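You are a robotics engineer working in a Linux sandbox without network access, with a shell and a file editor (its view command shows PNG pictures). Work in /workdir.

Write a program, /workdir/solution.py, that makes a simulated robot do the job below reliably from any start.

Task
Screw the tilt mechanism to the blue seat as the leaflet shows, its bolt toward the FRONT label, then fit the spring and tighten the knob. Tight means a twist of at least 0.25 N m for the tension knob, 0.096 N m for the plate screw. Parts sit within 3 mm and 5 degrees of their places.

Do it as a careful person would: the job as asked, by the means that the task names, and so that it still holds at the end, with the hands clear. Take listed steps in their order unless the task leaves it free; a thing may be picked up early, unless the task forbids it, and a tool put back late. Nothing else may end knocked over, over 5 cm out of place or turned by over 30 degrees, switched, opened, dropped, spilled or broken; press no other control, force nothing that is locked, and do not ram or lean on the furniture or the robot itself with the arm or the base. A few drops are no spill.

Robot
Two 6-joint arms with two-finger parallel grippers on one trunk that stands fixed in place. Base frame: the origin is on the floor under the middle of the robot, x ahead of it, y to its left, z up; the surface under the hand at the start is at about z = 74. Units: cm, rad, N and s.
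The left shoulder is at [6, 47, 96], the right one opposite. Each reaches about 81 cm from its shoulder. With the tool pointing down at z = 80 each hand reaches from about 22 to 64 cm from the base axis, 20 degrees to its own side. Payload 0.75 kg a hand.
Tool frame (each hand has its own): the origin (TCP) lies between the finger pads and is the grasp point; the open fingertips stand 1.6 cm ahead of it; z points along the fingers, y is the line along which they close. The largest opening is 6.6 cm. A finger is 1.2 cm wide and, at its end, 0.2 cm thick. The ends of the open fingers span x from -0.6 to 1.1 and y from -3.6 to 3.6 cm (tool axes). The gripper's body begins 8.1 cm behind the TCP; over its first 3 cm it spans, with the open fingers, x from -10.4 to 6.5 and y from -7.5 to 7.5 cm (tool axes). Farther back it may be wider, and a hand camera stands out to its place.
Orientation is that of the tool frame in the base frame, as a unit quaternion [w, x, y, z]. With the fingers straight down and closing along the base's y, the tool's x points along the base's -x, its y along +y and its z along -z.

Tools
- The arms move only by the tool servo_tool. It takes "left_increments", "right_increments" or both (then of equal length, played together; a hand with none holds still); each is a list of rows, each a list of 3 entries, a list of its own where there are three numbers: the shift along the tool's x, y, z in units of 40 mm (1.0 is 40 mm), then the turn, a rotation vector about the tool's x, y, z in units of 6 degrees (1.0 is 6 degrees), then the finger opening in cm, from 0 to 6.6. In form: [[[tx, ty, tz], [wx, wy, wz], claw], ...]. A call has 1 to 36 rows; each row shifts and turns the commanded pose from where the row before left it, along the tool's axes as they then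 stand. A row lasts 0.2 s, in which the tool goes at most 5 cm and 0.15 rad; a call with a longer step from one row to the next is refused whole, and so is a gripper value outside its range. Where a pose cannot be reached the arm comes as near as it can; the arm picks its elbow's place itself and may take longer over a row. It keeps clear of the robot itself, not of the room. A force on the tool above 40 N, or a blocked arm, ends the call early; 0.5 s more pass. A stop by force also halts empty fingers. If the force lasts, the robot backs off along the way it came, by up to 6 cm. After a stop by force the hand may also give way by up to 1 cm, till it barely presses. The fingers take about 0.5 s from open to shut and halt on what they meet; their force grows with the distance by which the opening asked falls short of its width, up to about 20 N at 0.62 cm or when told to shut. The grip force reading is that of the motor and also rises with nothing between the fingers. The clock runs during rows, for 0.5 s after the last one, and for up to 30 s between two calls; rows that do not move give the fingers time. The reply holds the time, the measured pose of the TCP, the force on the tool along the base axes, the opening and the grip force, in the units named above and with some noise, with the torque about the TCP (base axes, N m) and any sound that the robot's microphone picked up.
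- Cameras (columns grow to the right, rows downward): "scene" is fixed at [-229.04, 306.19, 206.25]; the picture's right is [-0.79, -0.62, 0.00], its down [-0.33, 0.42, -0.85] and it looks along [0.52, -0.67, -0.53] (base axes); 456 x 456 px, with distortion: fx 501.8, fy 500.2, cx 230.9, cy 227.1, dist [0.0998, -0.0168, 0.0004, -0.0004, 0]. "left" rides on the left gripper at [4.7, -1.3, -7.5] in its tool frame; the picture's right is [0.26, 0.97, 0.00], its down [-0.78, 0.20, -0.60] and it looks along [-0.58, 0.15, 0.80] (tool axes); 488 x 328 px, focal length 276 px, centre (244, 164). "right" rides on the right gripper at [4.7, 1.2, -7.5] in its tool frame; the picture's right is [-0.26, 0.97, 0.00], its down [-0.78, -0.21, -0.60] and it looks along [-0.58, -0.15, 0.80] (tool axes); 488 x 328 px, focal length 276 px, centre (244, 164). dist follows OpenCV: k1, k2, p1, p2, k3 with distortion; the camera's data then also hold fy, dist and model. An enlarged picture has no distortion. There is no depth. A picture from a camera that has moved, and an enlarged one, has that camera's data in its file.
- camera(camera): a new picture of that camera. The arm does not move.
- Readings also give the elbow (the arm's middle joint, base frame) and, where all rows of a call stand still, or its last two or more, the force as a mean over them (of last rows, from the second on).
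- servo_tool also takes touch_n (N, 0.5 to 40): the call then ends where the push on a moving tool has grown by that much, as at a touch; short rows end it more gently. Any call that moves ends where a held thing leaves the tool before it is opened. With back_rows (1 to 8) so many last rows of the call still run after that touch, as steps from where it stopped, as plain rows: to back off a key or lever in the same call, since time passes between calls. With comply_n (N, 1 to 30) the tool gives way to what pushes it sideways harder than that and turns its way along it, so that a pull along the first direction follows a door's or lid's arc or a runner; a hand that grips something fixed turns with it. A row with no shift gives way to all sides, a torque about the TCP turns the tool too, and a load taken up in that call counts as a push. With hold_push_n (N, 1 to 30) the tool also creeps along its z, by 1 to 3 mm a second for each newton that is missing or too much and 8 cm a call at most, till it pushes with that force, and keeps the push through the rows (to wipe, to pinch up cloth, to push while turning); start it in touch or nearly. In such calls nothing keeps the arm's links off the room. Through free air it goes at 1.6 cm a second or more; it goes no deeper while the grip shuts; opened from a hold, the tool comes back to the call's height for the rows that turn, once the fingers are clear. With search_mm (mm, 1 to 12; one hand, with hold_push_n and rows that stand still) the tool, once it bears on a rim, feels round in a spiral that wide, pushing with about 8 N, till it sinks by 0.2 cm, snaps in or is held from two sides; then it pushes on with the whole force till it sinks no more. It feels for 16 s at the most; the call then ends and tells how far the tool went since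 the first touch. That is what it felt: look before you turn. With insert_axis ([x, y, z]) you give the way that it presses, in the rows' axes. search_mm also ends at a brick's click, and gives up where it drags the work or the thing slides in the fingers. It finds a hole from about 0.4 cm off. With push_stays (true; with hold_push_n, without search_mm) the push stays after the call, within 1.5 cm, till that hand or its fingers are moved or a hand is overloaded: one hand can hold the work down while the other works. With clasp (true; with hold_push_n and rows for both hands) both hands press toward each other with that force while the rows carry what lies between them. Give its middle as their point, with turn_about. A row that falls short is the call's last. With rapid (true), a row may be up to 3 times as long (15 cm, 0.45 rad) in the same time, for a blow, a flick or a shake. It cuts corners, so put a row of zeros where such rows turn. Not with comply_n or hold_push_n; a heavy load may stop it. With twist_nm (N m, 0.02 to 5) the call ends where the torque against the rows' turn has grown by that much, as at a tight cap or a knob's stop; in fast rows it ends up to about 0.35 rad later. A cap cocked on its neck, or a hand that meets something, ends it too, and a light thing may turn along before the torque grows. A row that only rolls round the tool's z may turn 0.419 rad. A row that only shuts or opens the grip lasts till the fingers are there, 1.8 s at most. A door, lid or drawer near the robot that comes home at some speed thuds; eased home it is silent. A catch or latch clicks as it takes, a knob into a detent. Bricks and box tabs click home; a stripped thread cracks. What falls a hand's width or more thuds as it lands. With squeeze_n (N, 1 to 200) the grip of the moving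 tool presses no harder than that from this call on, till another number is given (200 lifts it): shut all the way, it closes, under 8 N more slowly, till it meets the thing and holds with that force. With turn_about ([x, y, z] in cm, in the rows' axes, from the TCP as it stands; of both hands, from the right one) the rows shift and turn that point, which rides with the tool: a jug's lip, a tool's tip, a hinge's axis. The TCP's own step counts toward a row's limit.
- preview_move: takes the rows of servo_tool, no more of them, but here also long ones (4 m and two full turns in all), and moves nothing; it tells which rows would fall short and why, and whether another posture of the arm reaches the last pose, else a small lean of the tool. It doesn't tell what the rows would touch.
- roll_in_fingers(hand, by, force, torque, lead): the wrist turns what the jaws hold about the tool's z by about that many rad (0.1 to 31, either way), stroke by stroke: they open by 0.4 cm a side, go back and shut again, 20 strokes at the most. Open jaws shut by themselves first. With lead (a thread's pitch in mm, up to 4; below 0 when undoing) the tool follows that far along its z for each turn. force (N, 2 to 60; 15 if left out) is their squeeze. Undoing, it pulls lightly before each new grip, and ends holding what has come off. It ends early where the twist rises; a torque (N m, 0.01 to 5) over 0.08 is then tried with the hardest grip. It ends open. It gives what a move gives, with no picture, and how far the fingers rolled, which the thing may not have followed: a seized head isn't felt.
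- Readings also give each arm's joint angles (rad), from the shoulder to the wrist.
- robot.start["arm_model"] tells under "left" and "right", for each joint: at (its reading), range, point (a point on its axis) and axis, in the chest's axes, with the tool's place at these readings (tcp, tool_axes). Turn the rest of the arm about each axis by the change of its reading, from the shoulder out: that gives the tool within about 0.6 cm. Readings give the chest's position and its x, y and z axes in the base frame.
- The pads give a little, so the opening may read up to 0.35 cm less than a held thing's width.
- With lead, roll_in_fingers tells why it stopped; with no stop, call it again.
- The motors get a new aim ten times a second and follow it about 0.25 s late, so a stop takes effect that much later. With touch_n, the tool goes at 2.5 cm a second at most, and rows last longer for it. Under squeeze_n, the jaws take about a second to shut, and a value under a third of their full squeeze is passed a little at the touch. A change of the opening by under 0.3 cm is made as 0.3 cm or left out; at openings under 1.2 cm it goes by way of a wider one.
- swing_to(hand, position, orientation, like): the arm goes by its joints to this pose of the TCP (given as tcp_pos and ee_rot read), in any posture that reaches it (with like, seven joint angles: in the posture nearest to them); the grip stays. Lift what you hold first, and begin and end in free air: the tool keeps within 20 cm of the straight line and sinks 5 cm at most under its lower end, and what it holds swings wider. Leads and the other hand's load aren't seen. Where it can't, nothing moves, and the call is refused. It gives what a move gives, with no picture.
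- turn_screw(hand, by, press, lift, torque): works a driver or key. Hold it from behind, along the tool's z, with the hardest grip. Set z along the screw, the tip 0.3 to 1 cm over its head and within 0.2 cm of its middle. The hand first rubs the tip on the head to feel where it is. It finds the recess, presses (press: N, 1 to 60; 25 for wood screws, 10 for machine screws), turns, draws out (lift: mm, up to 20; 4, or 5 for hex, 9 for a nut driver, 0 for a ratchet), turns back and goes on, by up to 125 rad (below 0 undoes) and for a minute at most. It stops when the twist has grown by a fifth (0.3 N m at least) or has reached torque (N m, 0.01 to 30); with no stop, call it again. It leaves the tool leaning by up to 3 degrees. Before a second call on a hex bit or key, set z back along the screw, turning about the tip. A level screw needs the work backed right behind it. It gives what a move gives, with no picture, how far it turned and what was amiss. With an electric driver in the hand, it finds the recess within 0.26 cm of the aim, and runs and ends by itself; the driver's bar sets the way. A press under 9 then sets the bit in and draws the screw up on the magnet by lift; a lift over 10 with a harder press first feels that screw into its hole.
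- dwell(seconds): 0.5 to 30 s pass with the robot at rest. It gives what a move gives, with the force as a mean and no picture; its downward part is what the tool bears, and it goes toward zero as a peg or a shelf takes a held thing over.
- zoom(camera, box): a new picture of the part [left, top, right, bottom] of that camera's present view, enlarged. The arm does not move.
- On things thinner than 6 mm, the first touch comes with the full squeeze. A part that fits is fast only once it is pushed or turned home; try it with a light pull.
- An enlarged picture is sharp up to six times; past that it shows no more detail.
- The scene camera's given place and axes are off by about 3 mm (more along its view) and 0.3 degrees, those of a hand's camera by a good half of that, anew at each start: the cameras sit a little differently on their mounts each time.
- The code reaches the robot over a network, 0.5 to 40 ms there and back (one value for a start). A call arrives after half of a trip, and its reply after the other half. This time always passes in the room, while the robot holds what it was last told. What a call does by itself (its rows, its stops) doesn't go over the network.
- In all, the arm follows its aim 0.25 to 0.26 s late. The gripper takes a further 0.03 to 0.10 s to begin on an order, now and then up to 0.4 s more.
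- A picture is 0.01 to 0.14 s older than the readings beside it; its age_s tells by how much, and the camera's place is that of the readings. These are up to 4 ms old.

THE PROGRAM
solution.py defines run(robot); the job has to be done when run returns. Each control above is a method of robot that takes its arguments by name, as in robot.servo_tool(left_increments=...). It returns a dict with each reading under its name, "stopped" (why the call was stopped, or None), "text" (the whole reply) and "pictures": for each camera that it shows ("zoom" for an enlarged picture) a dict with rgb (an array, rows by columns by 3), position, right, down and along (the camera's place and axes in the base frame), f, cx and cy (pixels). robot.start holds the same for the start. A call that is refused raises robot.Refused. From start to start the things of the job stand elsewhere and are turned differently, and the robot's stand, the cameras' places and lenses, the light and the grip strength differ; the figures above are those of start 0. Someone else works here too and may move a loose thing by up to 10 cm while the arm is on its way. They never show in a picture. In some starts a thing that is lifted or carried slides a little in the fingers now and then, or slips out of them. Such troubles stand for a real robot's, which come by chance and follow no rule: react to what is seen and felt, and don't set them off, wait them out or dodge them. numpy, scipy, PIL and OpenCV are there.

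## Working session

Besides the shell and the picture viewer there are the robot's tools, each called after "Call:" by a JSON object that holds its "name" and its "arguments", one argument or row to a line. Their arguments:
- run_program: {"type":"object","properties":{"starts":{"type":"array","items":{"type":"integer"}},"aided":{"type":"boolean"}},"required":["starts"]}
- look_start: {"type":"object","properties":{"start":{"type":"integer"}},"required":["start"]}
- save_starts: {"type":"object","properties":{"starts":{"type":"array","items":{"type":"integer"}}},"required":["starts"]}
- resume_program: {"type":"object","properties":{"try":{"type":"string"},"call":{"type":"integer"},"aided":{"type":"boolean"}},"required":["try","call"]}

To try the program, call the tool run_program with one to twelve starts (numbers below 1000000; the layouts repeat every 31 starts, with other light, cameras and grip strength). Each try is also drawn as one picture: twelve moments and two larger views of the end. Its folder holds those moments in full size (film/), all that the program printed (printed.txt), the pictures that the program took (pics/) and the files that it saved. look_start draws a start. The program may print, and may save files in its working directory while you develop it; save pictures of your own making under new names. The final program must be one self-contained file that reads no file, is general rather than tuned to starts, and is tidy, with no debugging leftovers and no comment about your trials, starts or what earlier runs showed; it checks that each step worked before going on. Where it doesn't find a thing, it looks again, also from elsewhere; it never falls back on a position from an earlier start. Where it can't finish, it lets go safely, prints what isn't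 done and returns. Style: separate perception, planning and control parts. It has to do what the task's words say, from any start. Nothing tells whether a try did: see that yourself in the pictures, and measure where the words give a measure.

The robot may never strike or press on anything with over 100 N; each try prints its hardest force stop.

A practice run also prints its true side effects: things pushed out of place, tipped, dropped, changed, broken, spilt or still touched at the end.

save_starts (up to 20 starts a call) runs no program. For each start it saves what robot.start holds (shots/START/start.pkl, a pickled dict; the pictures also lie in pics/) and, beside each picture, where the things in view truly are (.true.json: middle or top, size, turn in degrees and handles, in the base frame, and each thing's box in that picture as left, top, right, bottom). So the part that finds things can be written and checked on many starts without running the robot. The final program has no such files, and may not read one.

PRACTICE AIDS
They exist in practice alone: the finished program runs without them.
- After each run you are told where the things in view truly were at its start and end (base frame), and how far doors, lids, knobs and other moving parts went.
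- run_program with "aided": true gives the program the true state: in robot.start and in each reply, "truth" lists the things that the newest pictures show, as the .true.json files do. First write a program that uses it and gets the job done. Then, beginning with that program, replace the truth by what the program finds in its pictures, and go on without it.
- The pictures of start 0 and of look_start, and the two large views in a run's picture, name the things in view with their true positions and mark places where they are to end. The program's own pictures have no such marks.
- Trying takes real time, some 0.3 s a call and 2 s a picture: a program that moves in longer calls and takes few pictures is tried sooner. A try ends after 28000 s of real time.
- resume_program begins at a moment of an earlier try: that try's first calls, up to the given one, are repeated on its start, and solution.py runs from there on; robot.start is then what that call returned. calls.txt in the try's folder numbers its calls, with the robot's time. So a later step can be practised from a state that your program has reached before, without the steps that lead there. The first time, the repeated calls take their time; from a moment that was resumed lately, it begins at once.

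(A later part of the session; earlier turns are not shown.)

```bash
cd /workdir && cat src/60_task.py src/61_salvage.py
```

```text
# ======================================================================================
# The job
# ======================================================================================

class Bench:
    """The two hands, what is known of the things, and the ways to look at them."""

    MIDDLE = np.array([50.0, 2.0, Seat.TOP])
    UNSEEN = ("unseen on the left", "unseen on the right")

    def __init__(self, robot):
        self.link = Link(robot)
        self.obstacles = {
            "table": [Box([12, -300, 0], [300, 300, TABLE])],
            "wall": [Box([-50, -300, 0], [300, -61, 300])],
            "seat": [Box([18, -25, TABLE], [85, 30, Seat.TOP])],
            "leaflet": [Box([62, -40, TABLE], [300, 40, 103])],
            "unseen on the left": [Box([25, 18, TABLE], [90, 62, 86])],
            "unseen on the right": [Box([15, -52, TABLE], [90, -12, 80]), Box([40, -52, TABLE], [90, -20, 98])]}
        self.left, self.right = (Hand(self.link, name, self.obstacles) for name in ("left", "right"))
        self.left.planner.other, self.right.planner.other = self.right, self.left
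        self.seat = None
        self.places = {}
        self.heads = [None] * 4

    def other(self, hand):
        return hand.planner.other

    def nearer(self, point):
        return min((self.right, self.left), key=lambda hand: norm(point - hand.arm.shoulder) - 12 * hand.arm.side)

    def after_drop(self):
        """Takes the hand that has lost its load up and opens it; gives the point where that happened."""
        hand = max((self.left, self.right), key=lambda hand: len(hand.body.load))
        spot = hand.pose.p
        hand.release(hand.gap)
        hand.rise(1.0, 4.0)
        return spot

    def park(self, hand):
        """Takes an empty hand out of the other one's way."""
        spot = hand.arm.shoulder + [26, -hand.arm.side * 2, 16]
        hand.travel(hand.arm.solve(Pose(spot, DOWN), np.zeros(6)))

    def make_room(self, hand, goal):
        """Parks the other hand if it is near this one's way."""
        way, other = np.linspace(hand.q, goal, 8), self.other(hand)
        if Planner.gaps(*hand.body.spheres(way), *other.body.spheres(other.q)).min() < 10:
            self.park(other)

    def watch(self, hand, points, distance, slant, times=1, views=4, ignore=()):
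        """Goes from vantage to vantage until each point has been shown so many times; yields at each."""
        points, ignore = points.reshape(-1, 3), self.UNSEEN + tuple(ignore)
        if hand.opening < Hand.OPEN and not len(hand.body.load):
            hand.grip(Hand.OPEN)
        postures = [q for k in hand.planner.random.integers(len(points), size=6) for q in hand.planner.vantages(
            (points[k] + points.mean(0)) / 2, distance, slant, 10)]
        shown = np.array([hand.planner.in_sight(q, points, ignore) for q in postures]).reshape(-1, len(points))
        wanted, eyes = np.full(len(points), times), []
        for _ in range(views):
            gains = (shown * (wanted > 0)).mean(1) / max((wanted > 0).mean(), 0.2)
            for i, q in enumerate(postures):
                sight = unit(hand.arm.camera(q).p - points.mean(0))
                likeness = max((max(0.0, 1 - norm(sight - eye) / 0.6) for eye in eyes), default=0.0)
                gains[i] *= (1 - 0.7 * likeness) / (1 + hand.planner.distance(q, hand.q) / 500)
            if not postures or gains.max() < 0.1:
                return
            best = int(gains.argmax())
            if hand.visit(postures[best]):
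                eyes.append(unit(hand.arm.camera(hand.q).p - points.mean(0)))
                wanted -= shown[best]
                yield
            shown[best] = False

    # ---- loose things

    def note(self, kind, pose):
        self.places[kind] = pose
        self.obstacles[kind.NAME] = [Box(low, high, pose) for low, high in kind.BOXES]

    def survey(self, hand, centre, half, ignore=()):
        """Pictures that together show a square of the table or the seat."""
        region = centre + grid(np.linspace(-1, 1, 9), np.linspace(-1, 1, 9)) * np.r_[np.ones(2) * half, 0] + UP
        return [hand.picture() for _ in self.watch(hand, region, (30, 44), (0, deg(40)), 2, 7, ignore)]

    def find(self, hand, kind, centres, half):
        """Looks for a thing within half of one of some centres, from ever new places."""
        for attempt in range(3):
            views = self.survey(hand, centres[0], half + 3 * attempt, [kind.NAME])
            for centre in centres if views else ():
                pose = locate(views, kind, centre, half + 6 + 3 * attempt)
                if pose is not None:
                    old = self.places.get(kind, pose).yaw
                    yaw = old + wrap(pose.yaw - old, kind.PERIOD) if kind.PERIOD else 0.0
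                    return self.note(kind, Pose(pose.p, rot_z(yaw)))
        raise Failure(f"the {kind.NAME} was not found")

    def inspect(self, hand, spot, finder, ignore=(), views=2):
        """Shows a finder enlarged pictures of a spot from nearly above, from new places until it finds something."""
        points, looked = spot + grid([-1, 1], [-1, 1], 0.3), 0
        for distance, slant in (((14, 24), 25), ((18, 32), 35), ((20, 40), 50)):
            for _ in self.watch(hand, points, distance, (0, deg(slant)), views, views - looked, ignore):
                found, looked = finder(hand.picture(spot, 3.5)), looked + 1
                if found is not None:
                    return found
            if looked == views:
                return None
        if not looked:
            raise Failure(f"the {hand.name} hand gets no view of {spot.round(1)}")
        return None

    def survey_tools(self):
        """Finds the things that lie to the right of the seat."""
        centre = np.array([self.seat.p[0] + 1, -29.0, TABLE])
        self.park(self.left)
        views, kinds = [], [ToolBlock, ScrewBlock, Spring, Knob]
        for attempt in range(4):
            views += self.survey(self.right, centre, np.array([24, 14]) + 3 * attempt)
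            for kind in kinds:
                pose = None if kind in self.places else locate(views, kind, centre, 27 + 3 * attempt)
                if pose is not None:
                    self.note(kind, pose)
            if all(kind in self.places for kind in kinds):
                self.obstacles[Driver.NAME] = [Box([-7, -3, 0], [7, 3, 23], self.places[ToolBlock])]
                del self.obstacles["unseen on the right"]
                return
        raise Failure("not found: " + ", ".join(kind.NAME for kind in kinds if kind not in self.places))

    def check(self, kind, views, half=1.5):
        """Finds a thing at about its noted place. Gives how far it has shifted, or None if it is not there."""
        old = self.places[kind]
        pose = locate(views, kind, old.p, half, old.yaw, 0.25)
        if pose is None:
            return None
        self.note(kind, pose)
        return norm(pose.p - old.p)

    def look_again(self, hand, kind):
        """Finds a round thing anew: at its noted place from nearly above, else round about. Gives how far it has shifted."""
        old = self.places[kind].p
        for _ in range(3):
            top = self.places[kind].p + kind.HEIGHT * UP
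            views = [hand.picture() for _ in self.watch(
                hand, top + grid([-2, 2], [-2, 2], 0.3), (17, 26), (0, deg(25)), 2, 2, [kind.NAME])]
            if views and self.check(kind, views) is not None:
                return norm(self.places[kind].p - old)
            self.find(hand, kind, [old], 12)
        raise Failure(f"the {kind.NAME} is not seen well")

    # ---- the seat, and the arms' errors

    def set_seat(self, pose):
        self.seat = pose
        self.obstacles["seat"] = [Box(low, high, pose, Seat.CORNER) for low, high in Seat.BOXES]
        self.obstacles["leaflet"] = [Box([pose.p[0] + behind, pose.p[1] - 38, TABLE], [300, pose.p[1] + 38, top])
                                     for behind, top in ((20, 79), (23, 86), (26, 102))]

    def spot_seat(self, hand):
        """Finds the seat's inserts anywhere before the robot."""
        region = self.MIDDLE + grid(np.linspace(-17, 17, 7), np.linspace(-14, 14, 7))
        for _ in self.watch(hand, region, (34, 46), (0, deg(45)), times=6, views=8, ignore=("leaflet",)):
            seat = seat_from_nuts(find_nuts(hand.picture(), self.MIDDLE, 34))
            if seat is not None:
                return seat
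        raise Failure("the seat's inserts were not found")

    def calibrate(self):
        """Looks at the seat's inserts from many postures, to learn the seat's place and both arms' errors."""
        self.park(self.right)
        for _ in range(3):
            self.set_seat(self.spot_seat(self.left))
            calibration = Calibration([self.left.arm, self.right.arm])
            for hand in (self.left, self.right):
                self.park(self.other(hand))
                holes = self.seat(Seat.HOLES)
                postures = hand.planner.vantages(self.seat.p, (24, 40), (0, deg(62)), 50, margin=4.5)
                for hole in holes:
                    postures += hand.planner.vantages(hole, (14, 22), (0, deg(62)), 8, margin=4.5)
                for q in hand.planner.in_order(hand.q, calibration.telling(hand.arm, postures, holes, 12)):
                    if hand.visit(q):
                        view = hand.picture()
                        if calibration.add(view, self.seat, find_nuts(view, self.seat.p, 18)):
                            self.seat, errors = calibration.solve(self.seat)
            views = [view for view, _, _ in calibration.sightings]
            side = label_side(views, self.seat)
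            if side and min(sum(view.arm is arm for view in views) for arm in calibration.arms) >= 8 \
                    and np.percentile(errors, 90) < 1.2:
                self.set_seat(self.seat @ Pose(R=rot_z(0 if side > 0 else math.pi)))
                return errors
        raise Failure("the pictures of the seat do not agree")


class Salvage:
    """Finds round things that have fallen, and lays them out so that a hand can stand them up."""

    def __init__(self, bench):
        self.bench = bench

    def ground(self, point):
        """The point below or above another on which a small thing would come to lie."""
        bench, level = self.bench, TABLE
        boxes = [bench.obstacles[name][0] for name in ("seat", ScrewBlock.NAME, ToolBlock.NAME)]
        for box in boxes + bench.obstacles[Mechanism.NAME][1:2]:
            if box.distance(np.r_[point[:2], box.centre[2]]) < 0:
                level = max(level, box.centre[2] + box.half[2])
        rim = bench.places[Mechanism](Mechanism.RIM.points)
        if cv2.pointPolygonTest(np.float32(rim[:, :2]), (float(point[0]), float(point[1])), False) > 0:
            level = max(level, rim[0, 2])
        return np.r_[point[:2], level]

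    def levels(self, point, half):
        """The point on each level of the ground round about it."""
        spread = np.linspace(-half, half, 5)
        levels = {round(self.ground(point + offset)[2], 2) for offset in grid(spread, spread).reshape(-1, 3)}
        return [np.r_[point[:2], level] for level in sorted(levels)]

    def examine(self, hand, kind, spot):
        """Looks closely at a point of the ground from several sides; gives the thing's pose if it lies there."""
        middle = spot + 0.3 * kind.SIZE * UP
        points = middle + grid([-0.5, 0.5], [-0.5, 0.5]) * kind.SIZE
        views = [hand.picture(middle, 2.6 * kind.SIZE)
                 for _ in self.bench.watch(hand, points, (17, 27), (deg(8), deg(32)), 3, 4, [kind.NAME])]
        score, pose = fit_fallen(views, kind, self.levels(spot, 1.0)) if len(views) > 1 else (0.0, None)
        dbg('examine', kind.NAME, spot, round(score, 2), pose and (pose.p, pose.R[:, 2]))
        return pose if score > 0.42 else None

    def find(self, kind, spot, known=()):
        """Searches ever wider squares round a spot, the likeliest places first; known are those of like things."""
        bench, known, span = self.bench, list(known), 5.5 * kind.SIZE
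        hand, spots = bench.nearer(spot), []
        bench.park(bench.other(hand))

        def examined(least, count):
            for score, place in sorted(spots, key=lambda found: -found[0]):
                if count and score > least and all(norm((place - other)[:2]) > 0.6 * kind.SIZE for other in known):
                    dbg('likely', round(score, 2), place)
                    known.append(place)
                    count, pose = count - 1, self.examine(hand, kind, place)
                    if pose is not None:
                        return pose
            return None

        for half in (5, 12, 20, 28):
            count = math.ceil(half / (0.35 * span))
            spread = (np.arange(count) - (count - 1) / 2) * 2 * half / count
            tiles = np.array([self.ground(spot + offset) + 0.5 * UP for offset in grid(spread, spread).reshape(-1, 3)])
            looks = np.zeros(len(tiles), int)
            for _ in bench.watch(hand, tiles, (22, 32), (0, deg(35)), 3, 2 * count + 1, [kind.NAME]):
                for k in np.flatnonzero(hand.planner.in_sight(hand.q, tiles, [kind.NAME]) & (looks < 3)):
                    looks[k] += 1
                    spots += [(score - norm((place - spot)[:2]) / 150, place)
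                              for score, place in self.likely(hand.picture(tiles[k], span), kind, tiles[k], 0.6 * span)]
                if pose := examined(0.52, 2):
                    return pose
            if pose := examined(0.0, 4):
                return pose
        raise Failure(f"the {kind.NAME} that fell was not found")

    def likely(self, view, kind, centre, half):
        """The points of the ground at which a picture shows something like the thing, with their scores."""
        spots, levels = [], self.levels(centre, half)
        for level in (b for a, b in zip([np.zeros(3)] + levels, levels) if b[2] > a[2] + 0.5):
            for score, pose in spot_fallen(view, kind, level, half):
                spot = np.r_[pose([0, 0, np.mean([z for z, _ in kind.PROFILE])])[:2], level[2]]
                if any(abs(other[2] - level[2]) < 0.5 for other in self.levels(spot, 0.8)):
                    spots.append((score, spot))
        return spots

    def pinches(self, hand, kind, place):
        """Any ways to get the fingers round a fallen thing, the best first: those that close across it."""
        found, middle = [], place([0, 0, np.mean([z for z, _ in kind.PROFILE])])
        for azimuth, lean, roll in itertools.product(range(0, 360, 30), (8, 30, 48), (0, 180)):
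            R = leaning(place.yaw + deg(azimuth), deg(lean), deg(roll))
            askew = abs(R[:, 1] @ place.R[:, 2])
            opening = min(Hand.OPEN, kind.OPENING + 0.5 * kind.SIZE * askew)
            pose = kind.grasp(place, R) if askew < 0.1 else Pose(middle - 1.2 * R[:, 2], R)
            found += [grip._replace(cost=grip.cost + 3 * askew)
                      for grip in hand.planner.reaches(kind, place, pose, opening, kind.NEAR + 2.5, True)]
        return sorted(found, key=lambda grip: grip.cost)

    def free_spots(self, kind, place):
        """Points of the ground with room round them: close to a place, else on the seat."""
        own = self.ground(place.p)
        spots = [own] + [own + 2.2 * kind.SIZE * rot_z(deg(angle))[:, 0] for angle in (0, 45, -45, 90, -90)]
        boxes = self.bench.right.planner.boxes([kind.NAME])
        return [spot for spot in spots + list(self.bench.seat(Seat.FREE)) if len(self.levels(spot, 0.6 * kind.SIZE)) == 1
                and abs(self.ground(spot)[2] - spot[2]) < 0.1 and min(box.distance(spot + 2.5 * UP) for box in boxes) > 2.1]

    def lay_out(self, kind, place, usable):
        """Moves a fallen thing to a free spot where it lies so that usable holds for its pose; gives that spot."""
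        bench = self.bench
        takes = [(hand, grip) for hand in (bench.right, bench.left) for grip in self.pinches(hand, kind, place)[:8]]
        tilts = min(math.acos(max(-1.0, place.R[2, 2])), deg(110)), deg(kind.TILTS[1])
        for spot, turn in itertools.product(self.free_spots(kind, place), (180, 140, 220, 90, 270, 0)):
            target, lying = (Pose(spot, rot_z(bench.nearer(spot).arm.bearing(spot) + deg(turn))) @ resting(kind.PROFILE, tilt)
                             for tilt in tilts)
            options = [(take.cost + put.cost + hand.planner.distance(take.before, put.before) / 150, hand, take, put)
                       for hand, take in takes for put in hand.planner.reaches(
                           kind, target, target @ place.inverse() @ take.pose, take.opening, kind.NEAR + 2.5, False)]
            if options and usable(lying):
                _, hand, take, put = min(options, key=lambda option: option[0])
                dbg('lay out', hand.name, spot, turn, take.cost)
                bench.make_room(hand, take.before)
                held = hand.pick_up(kind, place, take)
                return place.p if held is None else self.set_down(hand, kind, held, target, put)
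        raise Failure(f"the {kind.NAME} that fell is out of reach")

    def set_down(self, hand, kind, held, place, grip):
        """Puts the held thing down at a place and lets go; gives the place's point."""
        goal = Pose(place.p - grip.pose.R @ held.p, grip.pose.R)
        self.bench.make_room(hand, grip.before)
        hand.travel(grip.before)
        hand.step(goal.shifted(1.0 * UP))
        hand.approach(goal.shifted(0.7 * UP), tries=2)
        hand.advance(goal)
        hand.let_go(kind)
        return place.p
```

```bash
cd /workdir && cat src/62_mechanism.py src/63_screws.py
```

```text
class MechanismStep:
    """Carries the mechanism onto the seat and lines its holes up with the inserts."""

    GOOD, FAIR = 0.13, 0.18
    LIFTING_REACH = 35.0
    FINGERTIP = np.array([0.0, 0.0, 1.3])

    def __init__(self, bench):
        self.bench = bench
        self.hand = bench.left

    @property
    def place(self):
        return self.bench.places[Mechanism]

    def lifting_place(self):
        """Where the mechanism is near enough to the shoulder to be lifted high."""
        out = (self.place.p - self.hand.arm.shoulder) * [1, 1, 0]
        return self.place.shifted(-unit(out) * max(0.0, norm(out) - self.LIFTING_REACH))

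    def plan_carry(self):
        """A grip, the postures over the mechanism and over the seat, and the place nearest its own that they reach."""
        seat, hand, options = self.bench.seat, self.hand, []
        for grip, short in itertools.product(Mechanism.GRIPS, (0, 2, 4, 6, 8, 10)):
            place = seat.shifted(short * unit((hand.arm.shoulder - seat.p) * [1, 1, 0]))
            stands = (hand.planner.stands(pose @ grip, -UP, back, [Mechanism.NAME])
                      for pose, back in ((self.place, 8.0), (self.lifting_place(), 9.0), (place, 2.5)))
            for take, lift, put in itertools.product(*stands):
                if min(take[1][4] * lift[1][4], lift[2][4] * put[1][4]) > 0 and abs(take[1] - put[1]).max() < 3.5:
                    cost = max(take[0], lift[0], put[0]) + 2 * (1 + grip.R[2, 2]) + 0.1 * short + (short > 0)
                    options.append((cost, grip, take[2], put[2], place))
        if not options:
            raise Failure("no grip carries the mechanism to the seat")
        return min(options, key=lambda option: option[0])[1:]

    def pushers(self, spot, way):
        """The ways to push at a spot with shut fingers, or with the left hand astride the housing; the cheapest first."""
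        found = []
        for hand in (self.bench.left, self.bench.right):
            opening, hand.body.opening = hand.body.opening, 0.0
            for turn, lean, roll in itertools.product(range(-120, 121, 30), (0, 14, 28, 40, 50), (0, 90, 180, 270)):
                R = leaning(math.atan2(way[1], way[0]) + deg(turn), deg(lean), deg(roll))
                overhang = max(0.0, R[:, 2] @ way / R[2, 2])
                pose = Pose(spot - (1.2 + overhang) * way - R @ self.FINGERTIP, R)
                for strain, q, over in hand.planner.stands(pose, -UP, 3.0, ["other arm"], 0.7)[:1]:
                    cost = strain + (lean / 50) ** 2 + 2 * overhang + 0.1 * np.abs(q[3:]).sum()
                    found.append((cost + 0.3 * (hand is not self.hand), hand, pose, over, 0.0))
            hand.body.opening = opening
        for pose in (self.place @ grip for grip in Mechanism.GRIPS):
            if norm(np.cross(spot - pose.p, way)[2]) < 0.1 and abs(way @ pose.R[:, 1]) > 0.99:
                for strain, q, over in self.hand.planner.stands(pose, -UP, 6.0, [Mechanism.NAME, "other arm"])[:1]:
                    found.append((strain + 2 + pose.R[2, 2], self.hand, pose, over, Hand.OPEN))
        return sorted(found, key=lambda pusher: pusher[0])

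    def plan_push(self):
        """The first of a few pushes that together bring the mechanism to its place: its pusher, way, length and effect."""
        place, seat = self.place, self.bench.seat
        middle, arm = Mechanism.MIDDLE_OF_WEIGHT, norm(Seat.HOLES[0])
        wanted = np.r_[place.inverse()(seat(middle))[:2] - middle[:2], arm * wrap(seat.yaw - place.yaw)]
        spots, ways = Mechanism.PUSHES[:, 0], Mechanism.PUSHES[:, 1]
        levers = np.cross(spots - middle, ways)[:, 2]
        effects = np.c_[ways[:, :2], arm * levers / Mechanism.GYRATION ** 2]
        usable = np.ones(len(spots), bool)
        while usable.any():
            amounts = nnls(np.vstack([effects.T, np.full(len(spots), 0.06)]) * usable, np.r_[wanted, 0])[0]
            k = int((amounts * (1 + np.abs(levers) / 4)).argmax())
            way = place.R @ ways[k]
            pushers = self.pushers(place(spots[k]), way)
            dbg('plan', wanted, amounts.round(2), k, [(p[1].name, round(p[0], 1), p[4]) for p in pushers[:1]])
            if pushers and amounts[k] > 0:
                length = min(amounts[k] * (0.8 if way[0] > 0.5 else 1.0), 3.0)
                effect = np.r_[place.R[:2, :2] @ effects[k, :2], 0, 0, 0, effects[k, 2] / arm] * length
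                return pushers[0][1:], way, length * (1 + (levers[k] / Mechanism.GYRATION) ** 2), effect
            usable[k if amounts[k] > 0 else slice(None)] = False
        raise Failure("no hand reaches to push the mechanism into place")

    def straddle(self, pose):
        self.hand.approach(pose.shifted(4.0 * UP), within=0.05, tries=4)
        self.hand.slide(pose, 0.6)

    def take(self, grip):
        """Grips the mechanism from just above; gives the grip as it came out, or None."""
        hand = self.hand
        self.straddle(self.place @ grip)
        if abs(hand.grip(0.0) - Mechanism.WIDTH) > 0.3:
            dbg('gap', hand.gap)
            self.let_go()
            return None
        dbg('gap', hand.gap, hand.pose.p - (self.place @ grip).p)
        hand.hold(Mechanism.SPHERES, self.place, Mechanism.WEIGHT)
        return self.place.inverse() @ hand.pose

    def let_go(self):
        self.hand.release(Hand.OPEN)
        self.hand.slide(self.hand.pose.shifted(4 * UP))

    def carry(self):
        """Brings the mechanism from the table onto the seat."""
        bench, hand = self.bench, self.hand
        for _ in range(5):
            grip, over, target, place = self.plan_carry()
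            hand.travel(over)
            shift = bench.check(Mechanism, [hand.picture()])
            if shift is None:
                bench.find(hand, Mechanism, [self.place.p], 14)
            elif shift < 1.0 and (grip := self.take(grip)):
                break
        else:
            raise Failure("the mechanism could not be gripped")
        del bench.obstacles[Mechanism.NAME]
        hand.body.weight = Mechanism.WEIGHT / 3
        hand.slide(self.lifting_place() @ grip)
        hand.body.weight = Mechanism.WEIGHT
        hand.slide((self.lifting_place() @ grip).shifted(9 * UP))
        hand.travel(target)
        hand.slide((place @ grip).shifted(-0.2 * UP), 0.4)
        hand.body.weight = 0.0
        hand.relax()
        lies = hand.pose @ grip.inverse()
        dbg('lies', lies.p - place.p, lies.yaw - place.yaw)
        bench.note(Mechanism, Pose([*lies.p[:2], Seat.TOP], rot_z(lies.yaw)))
        self.let_go()

    def push(self):
        (hand, pose, over, opening), way, length, effect = self.plan_push()
        bench = self.bench
        bench.make_room(hand, over)
        hand.grip(opening)
        hand.travel(over)
        if opening:
            self.straddle(pose)
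            moved = hand.shove(pose.R.T @ way * -opening / 2, way, length, 0.45)
        else:
            hand.approach(pose.shifted(0.6 * UP), self.FINGERTIP, within=0.1, tries=2)
            hand.step(pose)
            moved = hand.shove(self.FINGERTIP, way, length, 0.8)
        dbg('pushed', hand.name, pose.R[:, 2], way, '%.2f of %.2f' % (moved, length), effect * moved / length)
        bench.note(Mechanism, self.place.nudged(effect * moved / length))
        hand.slide(hand.pose.shifted(4.5 * UP))
        hand.grip(Hand.OPEN)
        if hand is not self.hand:
            bench.park(hand)

    def sight(self, half):
        """For the holes that show: their places in the model, where they lie, and where the inserts below them lie."""
        found = []
        for hole in Seat.HOLES:
            spot = self.place(hole)
            seen = self.bench.inspect(self.hand, spot, lambda view: find_hole_and_nut(view, spot, half))
            if seen is not None:
                found.append((hole, *seen))
        return np.array(found).reshape(-1, 3, 3).transpose(1, 0, 2)

    def measure(self):
        """Finds the mechanism on the seat by its holes; gives how far the worst one lies from its insert."""
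        bench = self.bench
        for half in (1.0, 0.7, 0.7, 1.0):
            model, holes, nuts = self.sight(half)
            pose = fit_some(model, holes, 0.2)
            if pose is None:
                bench.find(self.hand, Mechanism, [self.place.p], 10)
                continue
            bench.note(Mechanism, pose)
            seat = fit_some(model, nuts, 0.2)
            if seat is not None and apart(seat, bench.seat) > 0.35:
                bench.set_seat(seat)
            pose = fit_some(model, bench.seat(model) + holes - nuts, 0.05)
            dbg('measure', self.place.p - bench.seat.p, pose and (pose.p - bench.seat.p, round(pose.yaw - bench.seat.yaw, 4)))
            if pose is not None:
                bench.note(Mechanism, pose)
            if pose is not None or apart(self.place, bench.seat) > 0.45:
                return apart(self.place, bench.seat)
        raise Failure("the mechanism's holes and the inserts are not seen")

    def recover(self):
        """Lets go, and finds the mechanism where it has come to lie."""
        hand = self.hand
        below = hand.pose.p * [1, 1, 0]
        self.let_go()
        self.bench.obstacles[Mechanism.NAME] = [Box(below + [-16, -16, TABLE], below + [16, 16, hand.pose.p[2] - 2])]
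        self.bench.find(hand, Mechanism, [below + TABLE * UP, below + Seat.TOP * UP], 10)

    def run(self):
        bench = self.bench
        bench.park(bench.right)
        bench.find(self.hand, Mechanism, [np.array([bench.seat.p[0], 40.0, TABLE])], 16)
        del bench.obstacles["unseen on the left"]
        for attempt in range(24):
            try:
                if self.place.p[2] < Seat.TOP - 1:
                    self.carry()
                else:
                    miss = self.measure()
                    dbg('MISS', miss)
                    if miss < (self.GOOD if attempt < 14 else self.FAIR):
                        return
                    self.push()
            except (Dropped, Bumped) as trouble:
                dbg('TROUBLE', trouble)  # dbg
                self.recover()
        raise Failure("the mechanism's holes could not be lined up")


class ScrewStep:
    """Stands a screw in each hole. Those beyond the right hand's reach pass through a hole that both hands reach."""

    def __init__(self, bench):
        self.bench = bench
        self.salvage = Salvage(bench)
        self.stock = [0, 1, 2, 3]
        self.heads = bench.heads
        self.lost = None
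        self.puts = {(hand, k): hand.planner.grips(Screw, Pose(self.head_at(k)), 3.5)
                     for hand in (bench.left, bench.right) for k in range(4)}

    def head_at(self, k):
        return np.r_[self.bench.seat(Seat.HOLES[k])[:2], Screw.STANDING]

    def standing(self, hand, k):
        """Where the head of the screw in a hole shows; None if there is none."""
        head = self.head_at(k)
        return self.bench.inspect(hand, head, lambda view: find_head(view, head, 0.4, False), views=3)

    def in_block(self, slot):
        """Where the head of the screw in a slot of the block shows; None if there is none."""
        bench = self.bench
        spot = bench.places[ScrewBlock](ScrewBlock.HEADS[slot])
        return bench.inspect(bench.right, spot, lambda view: find_head(view, spot, 0.8, True), [ScrewBlock.NAME])

    def fetch(self, k):
        """Takes a screw from the block to a hole; the block is looked for anew if none shows."""
        bench = self.bench
        for _ in range(3):
            for slot in self.stock:
                head = self.in_block(slot)
                if head is not None:
                    self.stock.remove(slot)
                    if not self.bring(Pose(head), self.plan(Pose(head), [bench.right], [k])):
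                        self.stock.append(slot)
                    return
            bench.find(bench.right, ScrewBlock, [bench.places[ScrewBlock].p], 12)
        self.stock, self.lost = self.stock[1:], bench.places[ScrewBlock].p

    def plan(self, place, hands, holes):
        """The best way to take a screw from a place to one of some holes: hand, hole, and the grips there and here."""
        options = []
        for hand in hands:
            takes = hand.planner.grips(Screw, place, 3.5, head_on=place.R[2, 2] < 0.99)
            for k in holes:
                pair = hand.planner.pair(takes, self.puts[hand, k])
                if pair is not None:
                    options.append((pair[0].cost + pair[1].cost + 0.5 * holes.index(k), hand, k, *pair))
        return min(options, key=lambda option: option[0])[1:] if options else None

    def sink(self, hand, tip, goal, height):
        """Lowers the tip from a height over the plate toward its goal; gives how far it stays above that."""
        hand.approach(goal.shifted((Mechanism.PLATE + height) * UP), tip, within=0.05, tries=4)
        for depth in (0.2, 0.62):
            if hand.advance(goal.shifted(-depth * UP), tip) > 0.25:
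                break
        return (hand.pose(tip) - goal(tip))[2]

    def put(self, hand, held, grip, k):
        """Lowers the held screw into a hole, feeling round about if it stops short. Tells if it went in."""
        bench, tip, stops = self.bench, held(Screw.TIP), []
        nut, hole = bench.seat(Seat.HOLES[k]), bench.places[Mechanism](Seat.HOLES[k])
        bench.make_room(hand, grip.before)
        hand.travel(grip.before)
        for radius, angle in [(0.0, 0)] + [(r, a + 200 * r) for r in (0.17, 0.33) for a in range(0, 360, 60)]:
            goal = Pose(nut + 0.3 * (hole - nut) + rot_z(deg(angle))[:, 0] * radius - grip.pose.R @ tip, grip.pose.R)
            height = max([0.4] + [stop for stop, _ in stops])
            stops.append((self.sink(hand, tip, goal, height), goal))
            dbg('   sink', k, radius, angle, hand.pose(tip) - goal(tip))
            lowest, best = min(stops, key=lambda stop: stop[0])
            deep = max(-0.37, max(stop for stop, _ in stops) - 0.65)
            if lowest < deep and best is not goal:
                hand.rise(0.4, 0.9)
                lowest = self.sink(hand, tip, best, height)
            if lowest < deep:
                return True
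            hand.rise(0.4, 0.9)
        hand.rise(2.5)
        return False

    def bring(self, place, plan):
        """Takes a screw to a hole; tells if it came away. If it ends elsewhere, that spot is noted."""
        if plan is None:
            raise Failure("a screw is out of reach")
        hand, k, take, put = plan
        dbg('bring', hand.name, k, take.pose.R[:, 2], put.pose.R[:, 2])
        self.bench.make_room(hand, take.before)
        held = hand.pick_up(Screw, place, take)
        if held is None:
            return False
        if self.put(hand, held, put, k):
            hand.let_go(Screw)
            self.heads[k] = self.standing(hand, k)
            self.lost = self.head_at(k) if self.heads[k] is None else None
            dbg('stands', k, self.heads[k])
        else:
            self.lost = self.put_aside(hand, held, put)
        return True

    def put_aside(self, hand, held, grip):
        """Stands the held screw on a free spot of the seat, to be taken anew."""
        places = [Pose(spot - Screw.TIP) for spot in self.bench.seat(Seat.FREE)]
        options = [(place, other) for place in places for other in hand.planner.grips(Screw, place, 3.5, styles=[grip.style])]
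        if not options:
            raise Failure("a screw does not go into its hole")
        return self.salvage.set_down(hand, Screw, held, *min(options, key=lambda option: option[1].cost))

    def retrieve(self, free):
        """Looks for the lost screw: in the holes close by, else wherever it lies. From there it is taken to a free hole."""
        bench, spot = self.bench, self.lost
        slots = bench.places[ScrewBlock](ScrewBlock.HEADS)
        for k in (k for k in free if norm((self.head_at(k) - spot)[:2]) < 3):
            self.heads[k] = self.standing(bench.nearer(spot), k)
            if self.heads[k] is not None:
                self.lost = None
                return
        for slot in (slot for slot in range(4) if slot not in self.stock and norm((slots[slot] - spot)[:2]) < 3):
            if self.in_block(slot) is not None:
                self.stock, self.lost = self.stock + [slot], None
                return
        known = [*slots[self.stock], *(head for head in self.heads if head is not None), bench.places[Mechanism](Mechanism.BOLT)]
        place, hands = self.salvage.find(Screw, spot, known), (bench.left, bench.right)
        self.lost, plan = place.p, self.plan(place, hands, free)
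        if plan is None:
            self.lost = self.salvage.lay_out(Screw, place, lambda other: self.plan(other, hands, free))
        else:
            self.bring(place, plan)

    def run(self):
        bench = self.bench
        left, right = bench.left, bench.right
        costs = {key: min((grip.cost for grip in grips), default=99) for key, grips in self.puts.items()}
        station = min(range(4), key=lambda k: costs[left, k] + costs[right, k])
        remote = [k for k in range(4) if k != station and costs[right, k] > costs[left, k] + 1.5]
        order = remote + [k for k in range(4) if k not in remote and k != station] + [station]
        dbg(np.round(list(costs.values()), 1), station, order)
        for _ in range(24):
            free = [k for k in order if self.heads[k] is None]
            if not free:
                return
            try:
                if self.lost is not None:
                    self.retrieve(free)
                elif free[0] in remote and station not in free:
                    place, self.lost, self.heads[station] = Pose(self.heads[station]), self.heads[station], None
                    bench.park(right)
                    self.bring(place, self.plan(place, [left], free[:1]))
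                    bench.park(left)
                else:
                    self.fetch(station if free[0] in remote else free[0])
            except Dropped:
                self.lost = bench.after_drop()
                dbg('TROUBLE', self.lost)
        raise Failure("not all screws could be set in")
```

```bash
cd /workdir && cat src/64_driver.py src/65_bolt.py
```

```text
class DriverStep:
    """Drives the screws home with the electric driver, and puts that back."""

    LOW, APART, REACH = 14.3, 4.2, 72.0

    def __init__(self, bench):
        self.bench = bench
        self.hand = None
        self.grip = self.home = None
        self.driven = [False] * 4

    def find(self):
        """Finds the driver in either hole of the tool block."""
        bench = self.bench
        for _ in range(3):
            block = bench.places[ToolBlock]
            ends = [block, block @ Pose(R=rot_z(math.pi))]
            tops = np.array([end(ToolBlock.HOLE + Driver.LENGTH * UP) for end in ends])
            views = [bench.right.picture() for _ in bench.watch(bench.right, tops, (14, 24), (0, deg(50)), 2, 3, [Driver.NAME])]
            for end in ends if views else ():
                pose = locate(views, Driver, end(ToolBlock.HOLE), 2.0)
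                dbg('driver', pose and (pose.p - end(ToolBlock.HOLE), wrap(pose.yaw - end.yaw, math.pi / 2)))
                if pose is not None:
                    bench.note(ToolBlock, end)
                    return bench.note(Driver, Pose(pose.p, rot_z(end.yaw + wrap(pose.yaw - end.yaw, math.pi / 2))))
            bench.find(bench.right, ToolBlock, [block.p], 12)
        raise Failure("the electric screwdriver was not found")

    def plan_take(self):
        """The grip, the driver's pose that it turns it to, and the posture before it."""
        hand, place, options = self.bench.right, self.bench.places[Driver], []
        for face, twist in itertools.product(range(4), (0, 7, -7, 14, -14)):
            grip, turned = Driver.grip(self.LOW, face), place @ Pose(R=rot_z(deg(twist)))
            goal = turned @ grip
            for strain, q, before in hand.planner.stands(goal, goal.R[:, 2], 6.0, [Driver.NAME]):
                lift = hand.planner.line(q, goal.shifted(8.5 * UP))
                if lift is not None:
                    options.append((max(strain, hand.planner.strain(lift[-1])) + abs(twist) / 14, grip, turned, before))
        if not options:
            raise Failure("no grip reaches the electric screwdriver")
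        return min(options, key=lambda option: option[0])[1:]

    def grasp(self, hand, place, grip, before):
        """Grips the driver where it stands or is held out; tells if the fingers have it."""
        goal = place @ grip
        way = goal.R[:, 2]
        hand.grip(Hand.OPEN)
        hand.travel(before)
        hand.slide(goal.shifted(-1.2 * way))
        hand.approach(goal, way=way, within=0.08, tries=3)
        held = abs(hand.grip(0.0) - Driver.WIDTH) < 0.2
        dbg('gap', hand.gap, hand.q, hand.pose.p - goal.p)
        if not held:
            self.withdraw(hand)
        return held

    @staticmethod
    def withdraw(hand):
        hand.release(Hand.OPEN)
        hand.slide(hand.pose.shifted(-6 * hand.pose.R[:, 2]))

    def note_hold(self, hand, pose):
        self.hand, self.grip = hand, pose.inverse() @ hand.pose
        hand.hold(Driver.SPHERES, pose, Driver.WEIGHT, pivots=True)

    @property
    def pose(self):
        return self.hand.pose @ self.grip.inverse()

    def look(self):
        """Sees how the driver now sits in the hand; gives the enlarged picture of its bit."""
        hand = self.hand
        pose = find_held_driver(hand.picture(), self.pose)
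        if pose is None:
            raise Dropped("the electric screwdriver is not seen in the hand")
        view = hand.picture(pose.p, 4.5)
        pose = find_bit(view, pose)
        dbg('look', (self.pose.inverse() @ pose).p, np.degrees(log_rot((self.pose.inverse() @ pose).R)))
        self.note_hold(hand, pose)
        return view

    def take(self):
        bench, hand = self.bench, self.bench.right
        for _ in range(4):
            self.find()
            grip, place, before = self.plan_take()
            if self.grasp(hand, place, grip, before):
                self.home = bench.places[ToolBlock].inverse() @ bench.places[Driver]
                del bench.obstacles[Driver.NAME]
                self.note_hold(hand, place)
                for height in np.linspace(0.5, 9.0, 8):
                    hand.move(hand.posture((place @ self.grip).shifted(height * UP), swivel=True))
                dbg('lifted', self.pose.p - place.p, self.pose.R[:, 2], hand.q, hand.body.overloaded(hand.q))
                return
        raise Failure("the electric screwdriver could not be gripped")

    def stand(self, hand, grip, point, yaws=None):
        """The best way to hold the driver upright on a point: (strain, the driver's pose, the posture over it), or None."""
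        if yaws is None:
            heading = hand.arm.bearing(point) - math.atan2(grip.R[1, 2], grip.R[0, 2])
            yaws = [heading + side * deg(turn) for turn in (8, 16, 26, 40, 60, 85) for side in (-1, 1)]
        options = []
        for place in (Pose(point, rot_z(yaw)) for yaw in yaws):
            for strain, q, over in hand.planner.stands(place @ grip, -UP, 3.0, ["other arm"]):
                options.append((strain + hand.planner.distance(over, hand.q) / 150, strain, place, over))
        return min(options, key=lambda option: option[0])[1:] if options else None

    def hover(self, place, height):
        """Brings the tip true to a height over a place."""
        hand, goal = self.hand, (place @ self.grip).shifted(height * UP)
        if hand.pose.p[2] > goal.p[2] + 1:
            hand.step(goal.shifted(0.3 * UP))
        hand.approach(goal, hand.pivot, tries=5)

    def press(self, place):
        """Sets the bit on a head and follows the screw down till the clutch clicks; tells if it did."""
        hand, link = self.hand, self.bench.link
        clicks, heights = link.clicks, []
        hand.advance((place @ self.grip).shifted(-0.15 * UP))
        while link.clicks == clicks and (len(heights) < 7 or heights[-5] - heights[-1] > 0.06) and len(heights) < 40:
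            heights.append(self.pose.p[2] - place.p[2])
            hand.advance((place @ self.grip).shifted((heights[-1] - 0.05) * UP), hand.pivot, min(2 * len(heights), 7))
            hand.rest()
            dbg('    press', self.pose.p - place.p, link.clicks - clicks)
        sunk = place.p[2] - self.pose.p[2]
        self.draw_out()
        return link.clicks > clicks and sunk > 0.4

    def draw_out(self):
        """Lifts the bit from the head, after turning back within its play so that it does not bind."""
        hand, seated = self.hand, self.pose
        for twist in (3, 6, 0, 9):
            hand.relax()
            hand.move(hand.posture(seated @ Pose(R=rot_z(deg(twist))) @ self.grip))
            hand.rise(0.3, 0.7)
            dbg('    out', twist, self.pose.p - seated.p, self.pose.yaw - seated.yaw)
            if self.pose.p[2] > seated.p[2] + 0.4:
                return hand.rise(1.0, 3.2)
        raise Failure("the bit sticks in a screw")

    def drive(self, k):
        bench, hand = self.bench, self.hand
        plan = self.stand(hand, self.grip, bench.heads[k])
        dbg('drive', hand.name, k, plan and (plan[0], plan[2], hand.body.overloaded(plan[2])))
        if plan is None:
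            raise Failure("a screw is out of the driver's reach")
        bench.make_room(hand, plan[2])
        hand.travel(plan[2])
        for radius, angle in [(0.0, 0), (0.0, 0)] + [(0.13, a) for a in range(0, 360, 72)]:
            head = find_head(self.look(), bench.heads[k], 0.4, False)
            place = Pose((bench.heads[k] if head is None else head) + radius * rot_z(deg(angle))[:, 0], rot_z(self.pose.yaw))
            self.hover(place, 0.35)
            dbg('hover', self.pose.p - place.p)
            if self.press(place):
                return
        raise Failure("a screw could not be driven home")

    def plan_handover(self, taker, grip):
        """Where to hold the driver out: the giver's posture, and the taker's posture before its grip."""
        giver, seat, options = self.hand, self.bench.seat.p, []
        heading = giver.arm.side * math.pi / 2 - math.atan2(self.grip.R[1, 2], self.grip.R[0, 2])
        for back, turn in itertools.product((11, 15, 19), (0, -15, 15)):
            place = Pose([seat[0] - back, 0.0, Seat.TOP + 7], rot_z(heading + deg(turn)))
            give, take = place @ self.grip, place @ grip
            for gives, takes in itertools.product(*(hand.planner.stands(pose, pose.R[:, 2], 7.0, ["other arm"], 2.0)
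                                                    for hand, pose in ((giver, give), (taker, take)))):
                cost = gives[0] + takes[0] + giver.planner.distance(gives[1], giver.q) / 150 + abs(place.p[0] - 33) / 20
                options.append((cost, gives[1], takes[2]))
        if not options:
            raise Failure("no place is found to hand the driver over")
        return min(options, key=lambda option: option[0])[1:]

    def hand_over(self):
        bench, giver = self.bench, self.hand
        taker = bench.other(giver)
        face = round(math.atan2(self.grip.R[1, 2], self.grip.R[0, 2]) / (math.pi / 2)) + 2
        for _ in range(3):
            self.look()
            grip = Driver.grip(self.grip.p[2] + (self.APART if taker is bench.left else -self.APART), face)
            out, before = self.plan_handover(taker, grip)
            bench.park(taker)
            giver.travel(out)
            self.look()
            place = self.pose
            dbg('handover', place.p, place.R[:, 2], out, before, grip.p)
            if self.grasp(taker, place, grip, before):
                self.note_hold(taker, place)
                taker.relax()
                self.withdraw(giver)
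                return bench.park(giver)
        raise Failure("the driver could not be handed over")

    def put_back(self):
        bench, hand = self.bench, self.hand
        for attempt in range(5):
            home = bench.places[ToolBlock] @ self.home
            mouth = np.r_[home.p[:2], TABLE + 7.0]
            plan = self.stand(hand, self.grip, mouth + 1.0 * UP, home.yaw + np.radians([0, 7, -7, 14, -14]))
            if plan is None:
                raise Failure("the driver's hole is out of reach")
            hand.travel(plan[2])
            self.look()
            mouth = find_mouth(hand.picture(mouth, 5.0), mouth, 1.5)
            if mouth is None:
                bench.find(bench.left, ToolBlock, [home.p * [1, 1, 0] + TABLE * UP], 12)
                continue
            place = Pose(mouth, rot_z(self.pose.yaw))
            self.hover(place, 0.5)
            if hand.advance((place @ self.grip).shifted(-0.9 * UP), hand.pivot) < 0.4:
                hand.slide((place @ self.grip).shifted((home.p[2] - mouth[2]) * UP), 0.8)
                dbg('back', self.pose.p - home.p, self.pose.yaw - home.yaw)
                self.withdraw(hand)
                self.hand = None
                return bench.note(Driver, Pose([*mouth[:2], home.p[2]], place.R))
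            hand.rise(0.5, 1.5, 3.0)
        raise Failure("the electric screwdriver could not be put back")

    def run(self):
        bench = self.bench
        left, right = bench.left, bench.right
        self.take()
        for hand in (right, left):
            for k in self.share(hand):
                if self.hand is not hand:
                    self.hand_over()
                self.drive(k)
                self.driven[k] = True
        if self.hand is not right:
            self.hand_over()
        self.put_back()

    def share(self, hand):
        """The screws that a hand is to drive: all if the right one reaches them, else those nearer to its shoulder."""
        bench = self.bench
        far = {arm: [norm((head - arm.arm.shoulder)[:2]) for head in bench.heads] for arm in (bench.left, bench.right)}
        by_right = [max(far[bench.right]) < self.REACH or a < b for a, b in zip(far[bench.right], far[bench.left])]
        return sorted((k for k in range(4) if by_right[k] == (hand is bench.right) and not self.driven[k]), key=far[hand].__getitem__)


class BoltStep:
    """Puts the spring and the knob on the bolt, and tightens the knob."""

    TWIST, TURNS = 0.45, 8

    def __init__(self, bench):
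        self.bench = bench
        self.salvage = Salvage(bench)
        self.bolt = None

    def find_bolt(self):
        bench = self.bench
        spot = bench.places[Mechanism](Mechanism.BOLT)
        self.bolt = bench.inspect(bench.right, spot, lambda view: find_bolt(view, spot, 0.6), views=4)
        if self.bolt is None:
            raise Failure("the bolt is not seen")

    def on_bolt(self, z):
        return np.r_[self.bolt[:2], z]

    def plan(self, kind, place):
        """The best way to take a thing from a place to the bolt: hand, the place as gripped, and the grips there and here."""
        either_end = kind is Spring and place.R[2, 2] < 0.5
        ends, options = [place] + either_end * [place @ Pose(kind.HEIGHT * UP, rot_x(math.pi))], []
        for hand in (self.bench.right, self.bench.left):
            planner = hand.planner
            puts = planner.grips(kind, Pose(self.on_bolt(kind.SEATED)), self.bolt[2] + 2 - kind.SEATED, ignore=[Spring.NAME])
            for end in ends:
                pair = planner.pair(planner.grips(kind, end, 7.5, head_on=True), puts)
                if pair is not None:
                    options.append((pair[0].cost + pair[1].cost - hand.arm.side, hand, end, *pair))
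        return min(options, key=lambda option: option[0])[1:] if options else None

    def plan_standing(self, kind):
        """Finds a standing thing anew, and checks from just before the grip that it is still there; gives the plan."""
        bench = self.bench
        for attempt in range(6):
            shift = bench.look_again(bench.nearer(bench.places[kind].p), kind)
            plan = self.plan(kind, bench.places[kind])
            if plan is None:
                raise Failure(f"no grip carries the {kind.NAME} to the bolt")
            hand, place, take, _ = plan
            bench.make_room(hand, take.before)
            hand.grip(kind.OPENING)
            hand.travel(take.before)
            if stands_at(hand.picture(), kind, place) or (attempt and shift < 0.5):
                return plan
        raise Failure(f"the {kind.NAME} is not seen to stay at its place")

    def put(self, hand, kind, foot, grip):
        """Lowers the held thing over the bolt till it rests, trying round about if it stops short."""
        R = grip.pose.R
        self.bench.make_room(hand, grip.before)
        hand.travel(grip.before)
        for radius, angle in [(0.0, 0)] + [(r, a + 50 * r) for r in (0.6, 1.1) for a in range(0, 360, 60)]:
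            def at(z):
                return Pose(self.on_bolt(z) + radius * rot_z(deg(angle))[:, 0] - R @ foot, R)

            hand.approach(at(self.bolt[2] + 1.2), foot, within=0.05, tries=4)
            for z in np.arange(self.bolt[2] + 0.3, kind.SEATED - 1.0, -0.6):
                hand.step(at(z))
                if hand.pose(foot)[2] - z > 0.8:
                    break
            dbg('   lowered', hand.pose(foot) - self.on_bolt(kind.SEATED))
            if hand.pose(foot)[2] < kind.SEATED + 1.3:
                return hand.let_go(kind)
            hand.slide(at(self.bolt[2] + 1.5), 0.6)
        raise Failure(f"the {kind.NAME} does not go over the bolt")

    def seated(self, kind):
        """Whether a thing is seen to rest on the bolt."""
        spot = self.on_bolt(kind.SEATED)
        if kind is Knob:
            return self.knob_level(Knob.SEATED) is not None
        pose = self.salvage.examine(self.bench.right, kind, spot)
        return pose is not None and norm(pose.p - spot) < 1.3 and pose.R[2, 2] > 0.9

    def fit(self, kind):
        """Brings a thing onto the bolt, from where it stands or from wherever it falls on the way."""
        bench, lost = self.bench, None
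        for _ in range(10):
            try:
                if lost is not None and norm((lost - self.bolt)[:2]) < 4 and self.seated(kind):
                    return bench.note(kind, Pose(self.on_bolt(kind.SEATED)))
                if lost is None:
                    plan = self.plan_standing(kind)
                else:
                    place = self.salvage.find(kind, lost, [pose.p for other, pose in bench.places.items()
                                                           if other in (Spring, Knob) and other is not kind])
                    lost, plan = place.p, self.plan(kind, place)
                    if plan is None:
                        lost = self.salvage.lay_out(kind, place, lambda other: self.plan(kind, other))
                        continue
                hand, place, take, put = plan
                bench.make_room(hand, take.before)
                held = hand.pick_up(kind, place, take)
                if held is not None:
                    self.put(hand, kind, held.p, put)
                    lost = self.bolt
            except Dropped:
                lost = bench.after_drop()
                dbg('TROUBLE', lost)
        raise Failure(f"the {kind.NAME} could not be put on the bolt")

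    def plan_strokes(self):
        """The hand that turns the knob, and its postures for a stroke: whole sixths of a turn where they fit."""
        point = self.on_bolt(Knob.SEATED + Knob.GRIP - Knob.TRAVEL / 2)
        hand, stroke = max(((hand, hand.planner.stroke(point, [Spring.NAME, Knob.NAME, "other arm"]))
                            for hand in (self.bench.right, self.bench.left)), key=lambda plan: (len(plan[1]) - 1) // 12)
        if len(stroke) < 6:
            raise Failure("no hand can turn the knob")
        spare = (len(stroke) - 1) % 12 if len(stroke) > 12 else 0
        return hand, stroke[spare // 2:][:len(stroke) - spare]

    def wind(self):
        """Turns the knob, stroke by stroke, until two strokes in a row end by the twist. Tells if they did."""
        hand, stroke = self.plan_strokes()
        dbg('stroke', hand.name, len(stroke), stroke[0], stroke[-1], hand.arm.tool(stroke[0]).R[:, 2])
        begin = hand.arm.tool(stroke[0])
        forth = [hand.arm.solve(hand.arm.tool(q).shifted(-0.15 * UP * k / len(stroke)), q, 0.0) for k, q in enumerate(stroke)]
        self.bench.park(self.bench.other(hand))
        hand.grip(Hand.OPEN)
        hand.travel(hand.planner.line(stroke[0], begin.shifted(5 * UP))[-1])
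        hand.approach(begin.shifted(4.5 * UP), tries=3)
        hand.slide(begin, 0.8)
        steps = stops = 0
        while stops < 2 and steps * 5 < 360 * self.TURNS:
            if not Knob.WIDTHS[0] < hand.grip(0.0) < Knob.WIDTHS[1]:
                break
            try:
                hand.follow(forth, deg(2.6), twist_nm=self.TWIST)
                stops = 0
            except Tight:
                stops += 1
            reached = int(hand.planner.distance(np.array(stroke), hand.q).argmin())
            steps += max(reached, 3)
            dbg('turned', steps * 5, stops, hand.link.reading[hand.name + '_torque'], hand.link.reading[hand.name + '_force'], hand.gap)
            hand.relax()
            hand.grip(Hand.OPEN)
            if stops < 2 and reached:
                hand.follow(stroke[reached::-1])
        hand.slide(hand.pose.shifted(5 * UP))
        return stops == 2

    def knob_level(self, z):
        """The level at which the knob's foot is seen on the bolt, near an expected one; None if it is not there."""
        bench, hand, pose = self.bench, self.bench.right, Pose(self.on_bolt(z))
        top = pose.p + Knob.HEIGHT * UP
        views = [hand.picture(top, 9.0) for _ in bench.watch(
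            hand, top + grid([-2, 2], [-2, 2], 0.3), (17, 28), (deg(10), deg(40)), 3, 3, [Knob.NAME, Mechanism.NAME])]
        if len(views) < 2:
            return None
        pose, share = fit_outlines(views, Knob.EDGES, pose, 0.6, "xyz", 0.3)
        dbg('knob level', pose.p - self.on_bolt(Knob.SEATED), share)
        return pose.p[2] if share > Knob.SHARE and norm((pose.p - self.bolt)[:2]) < 1.2 else None

    def tighten(self):
        for _ in range(3):
            stopped = self.wind()
            z = self.knob_level(Knob.SEATED - Knob.TRAVEL)
            if stopped and z is not None and z < Knob.SEATED - 0.4:
                return
        raise Failure("the knob is not tight")
```

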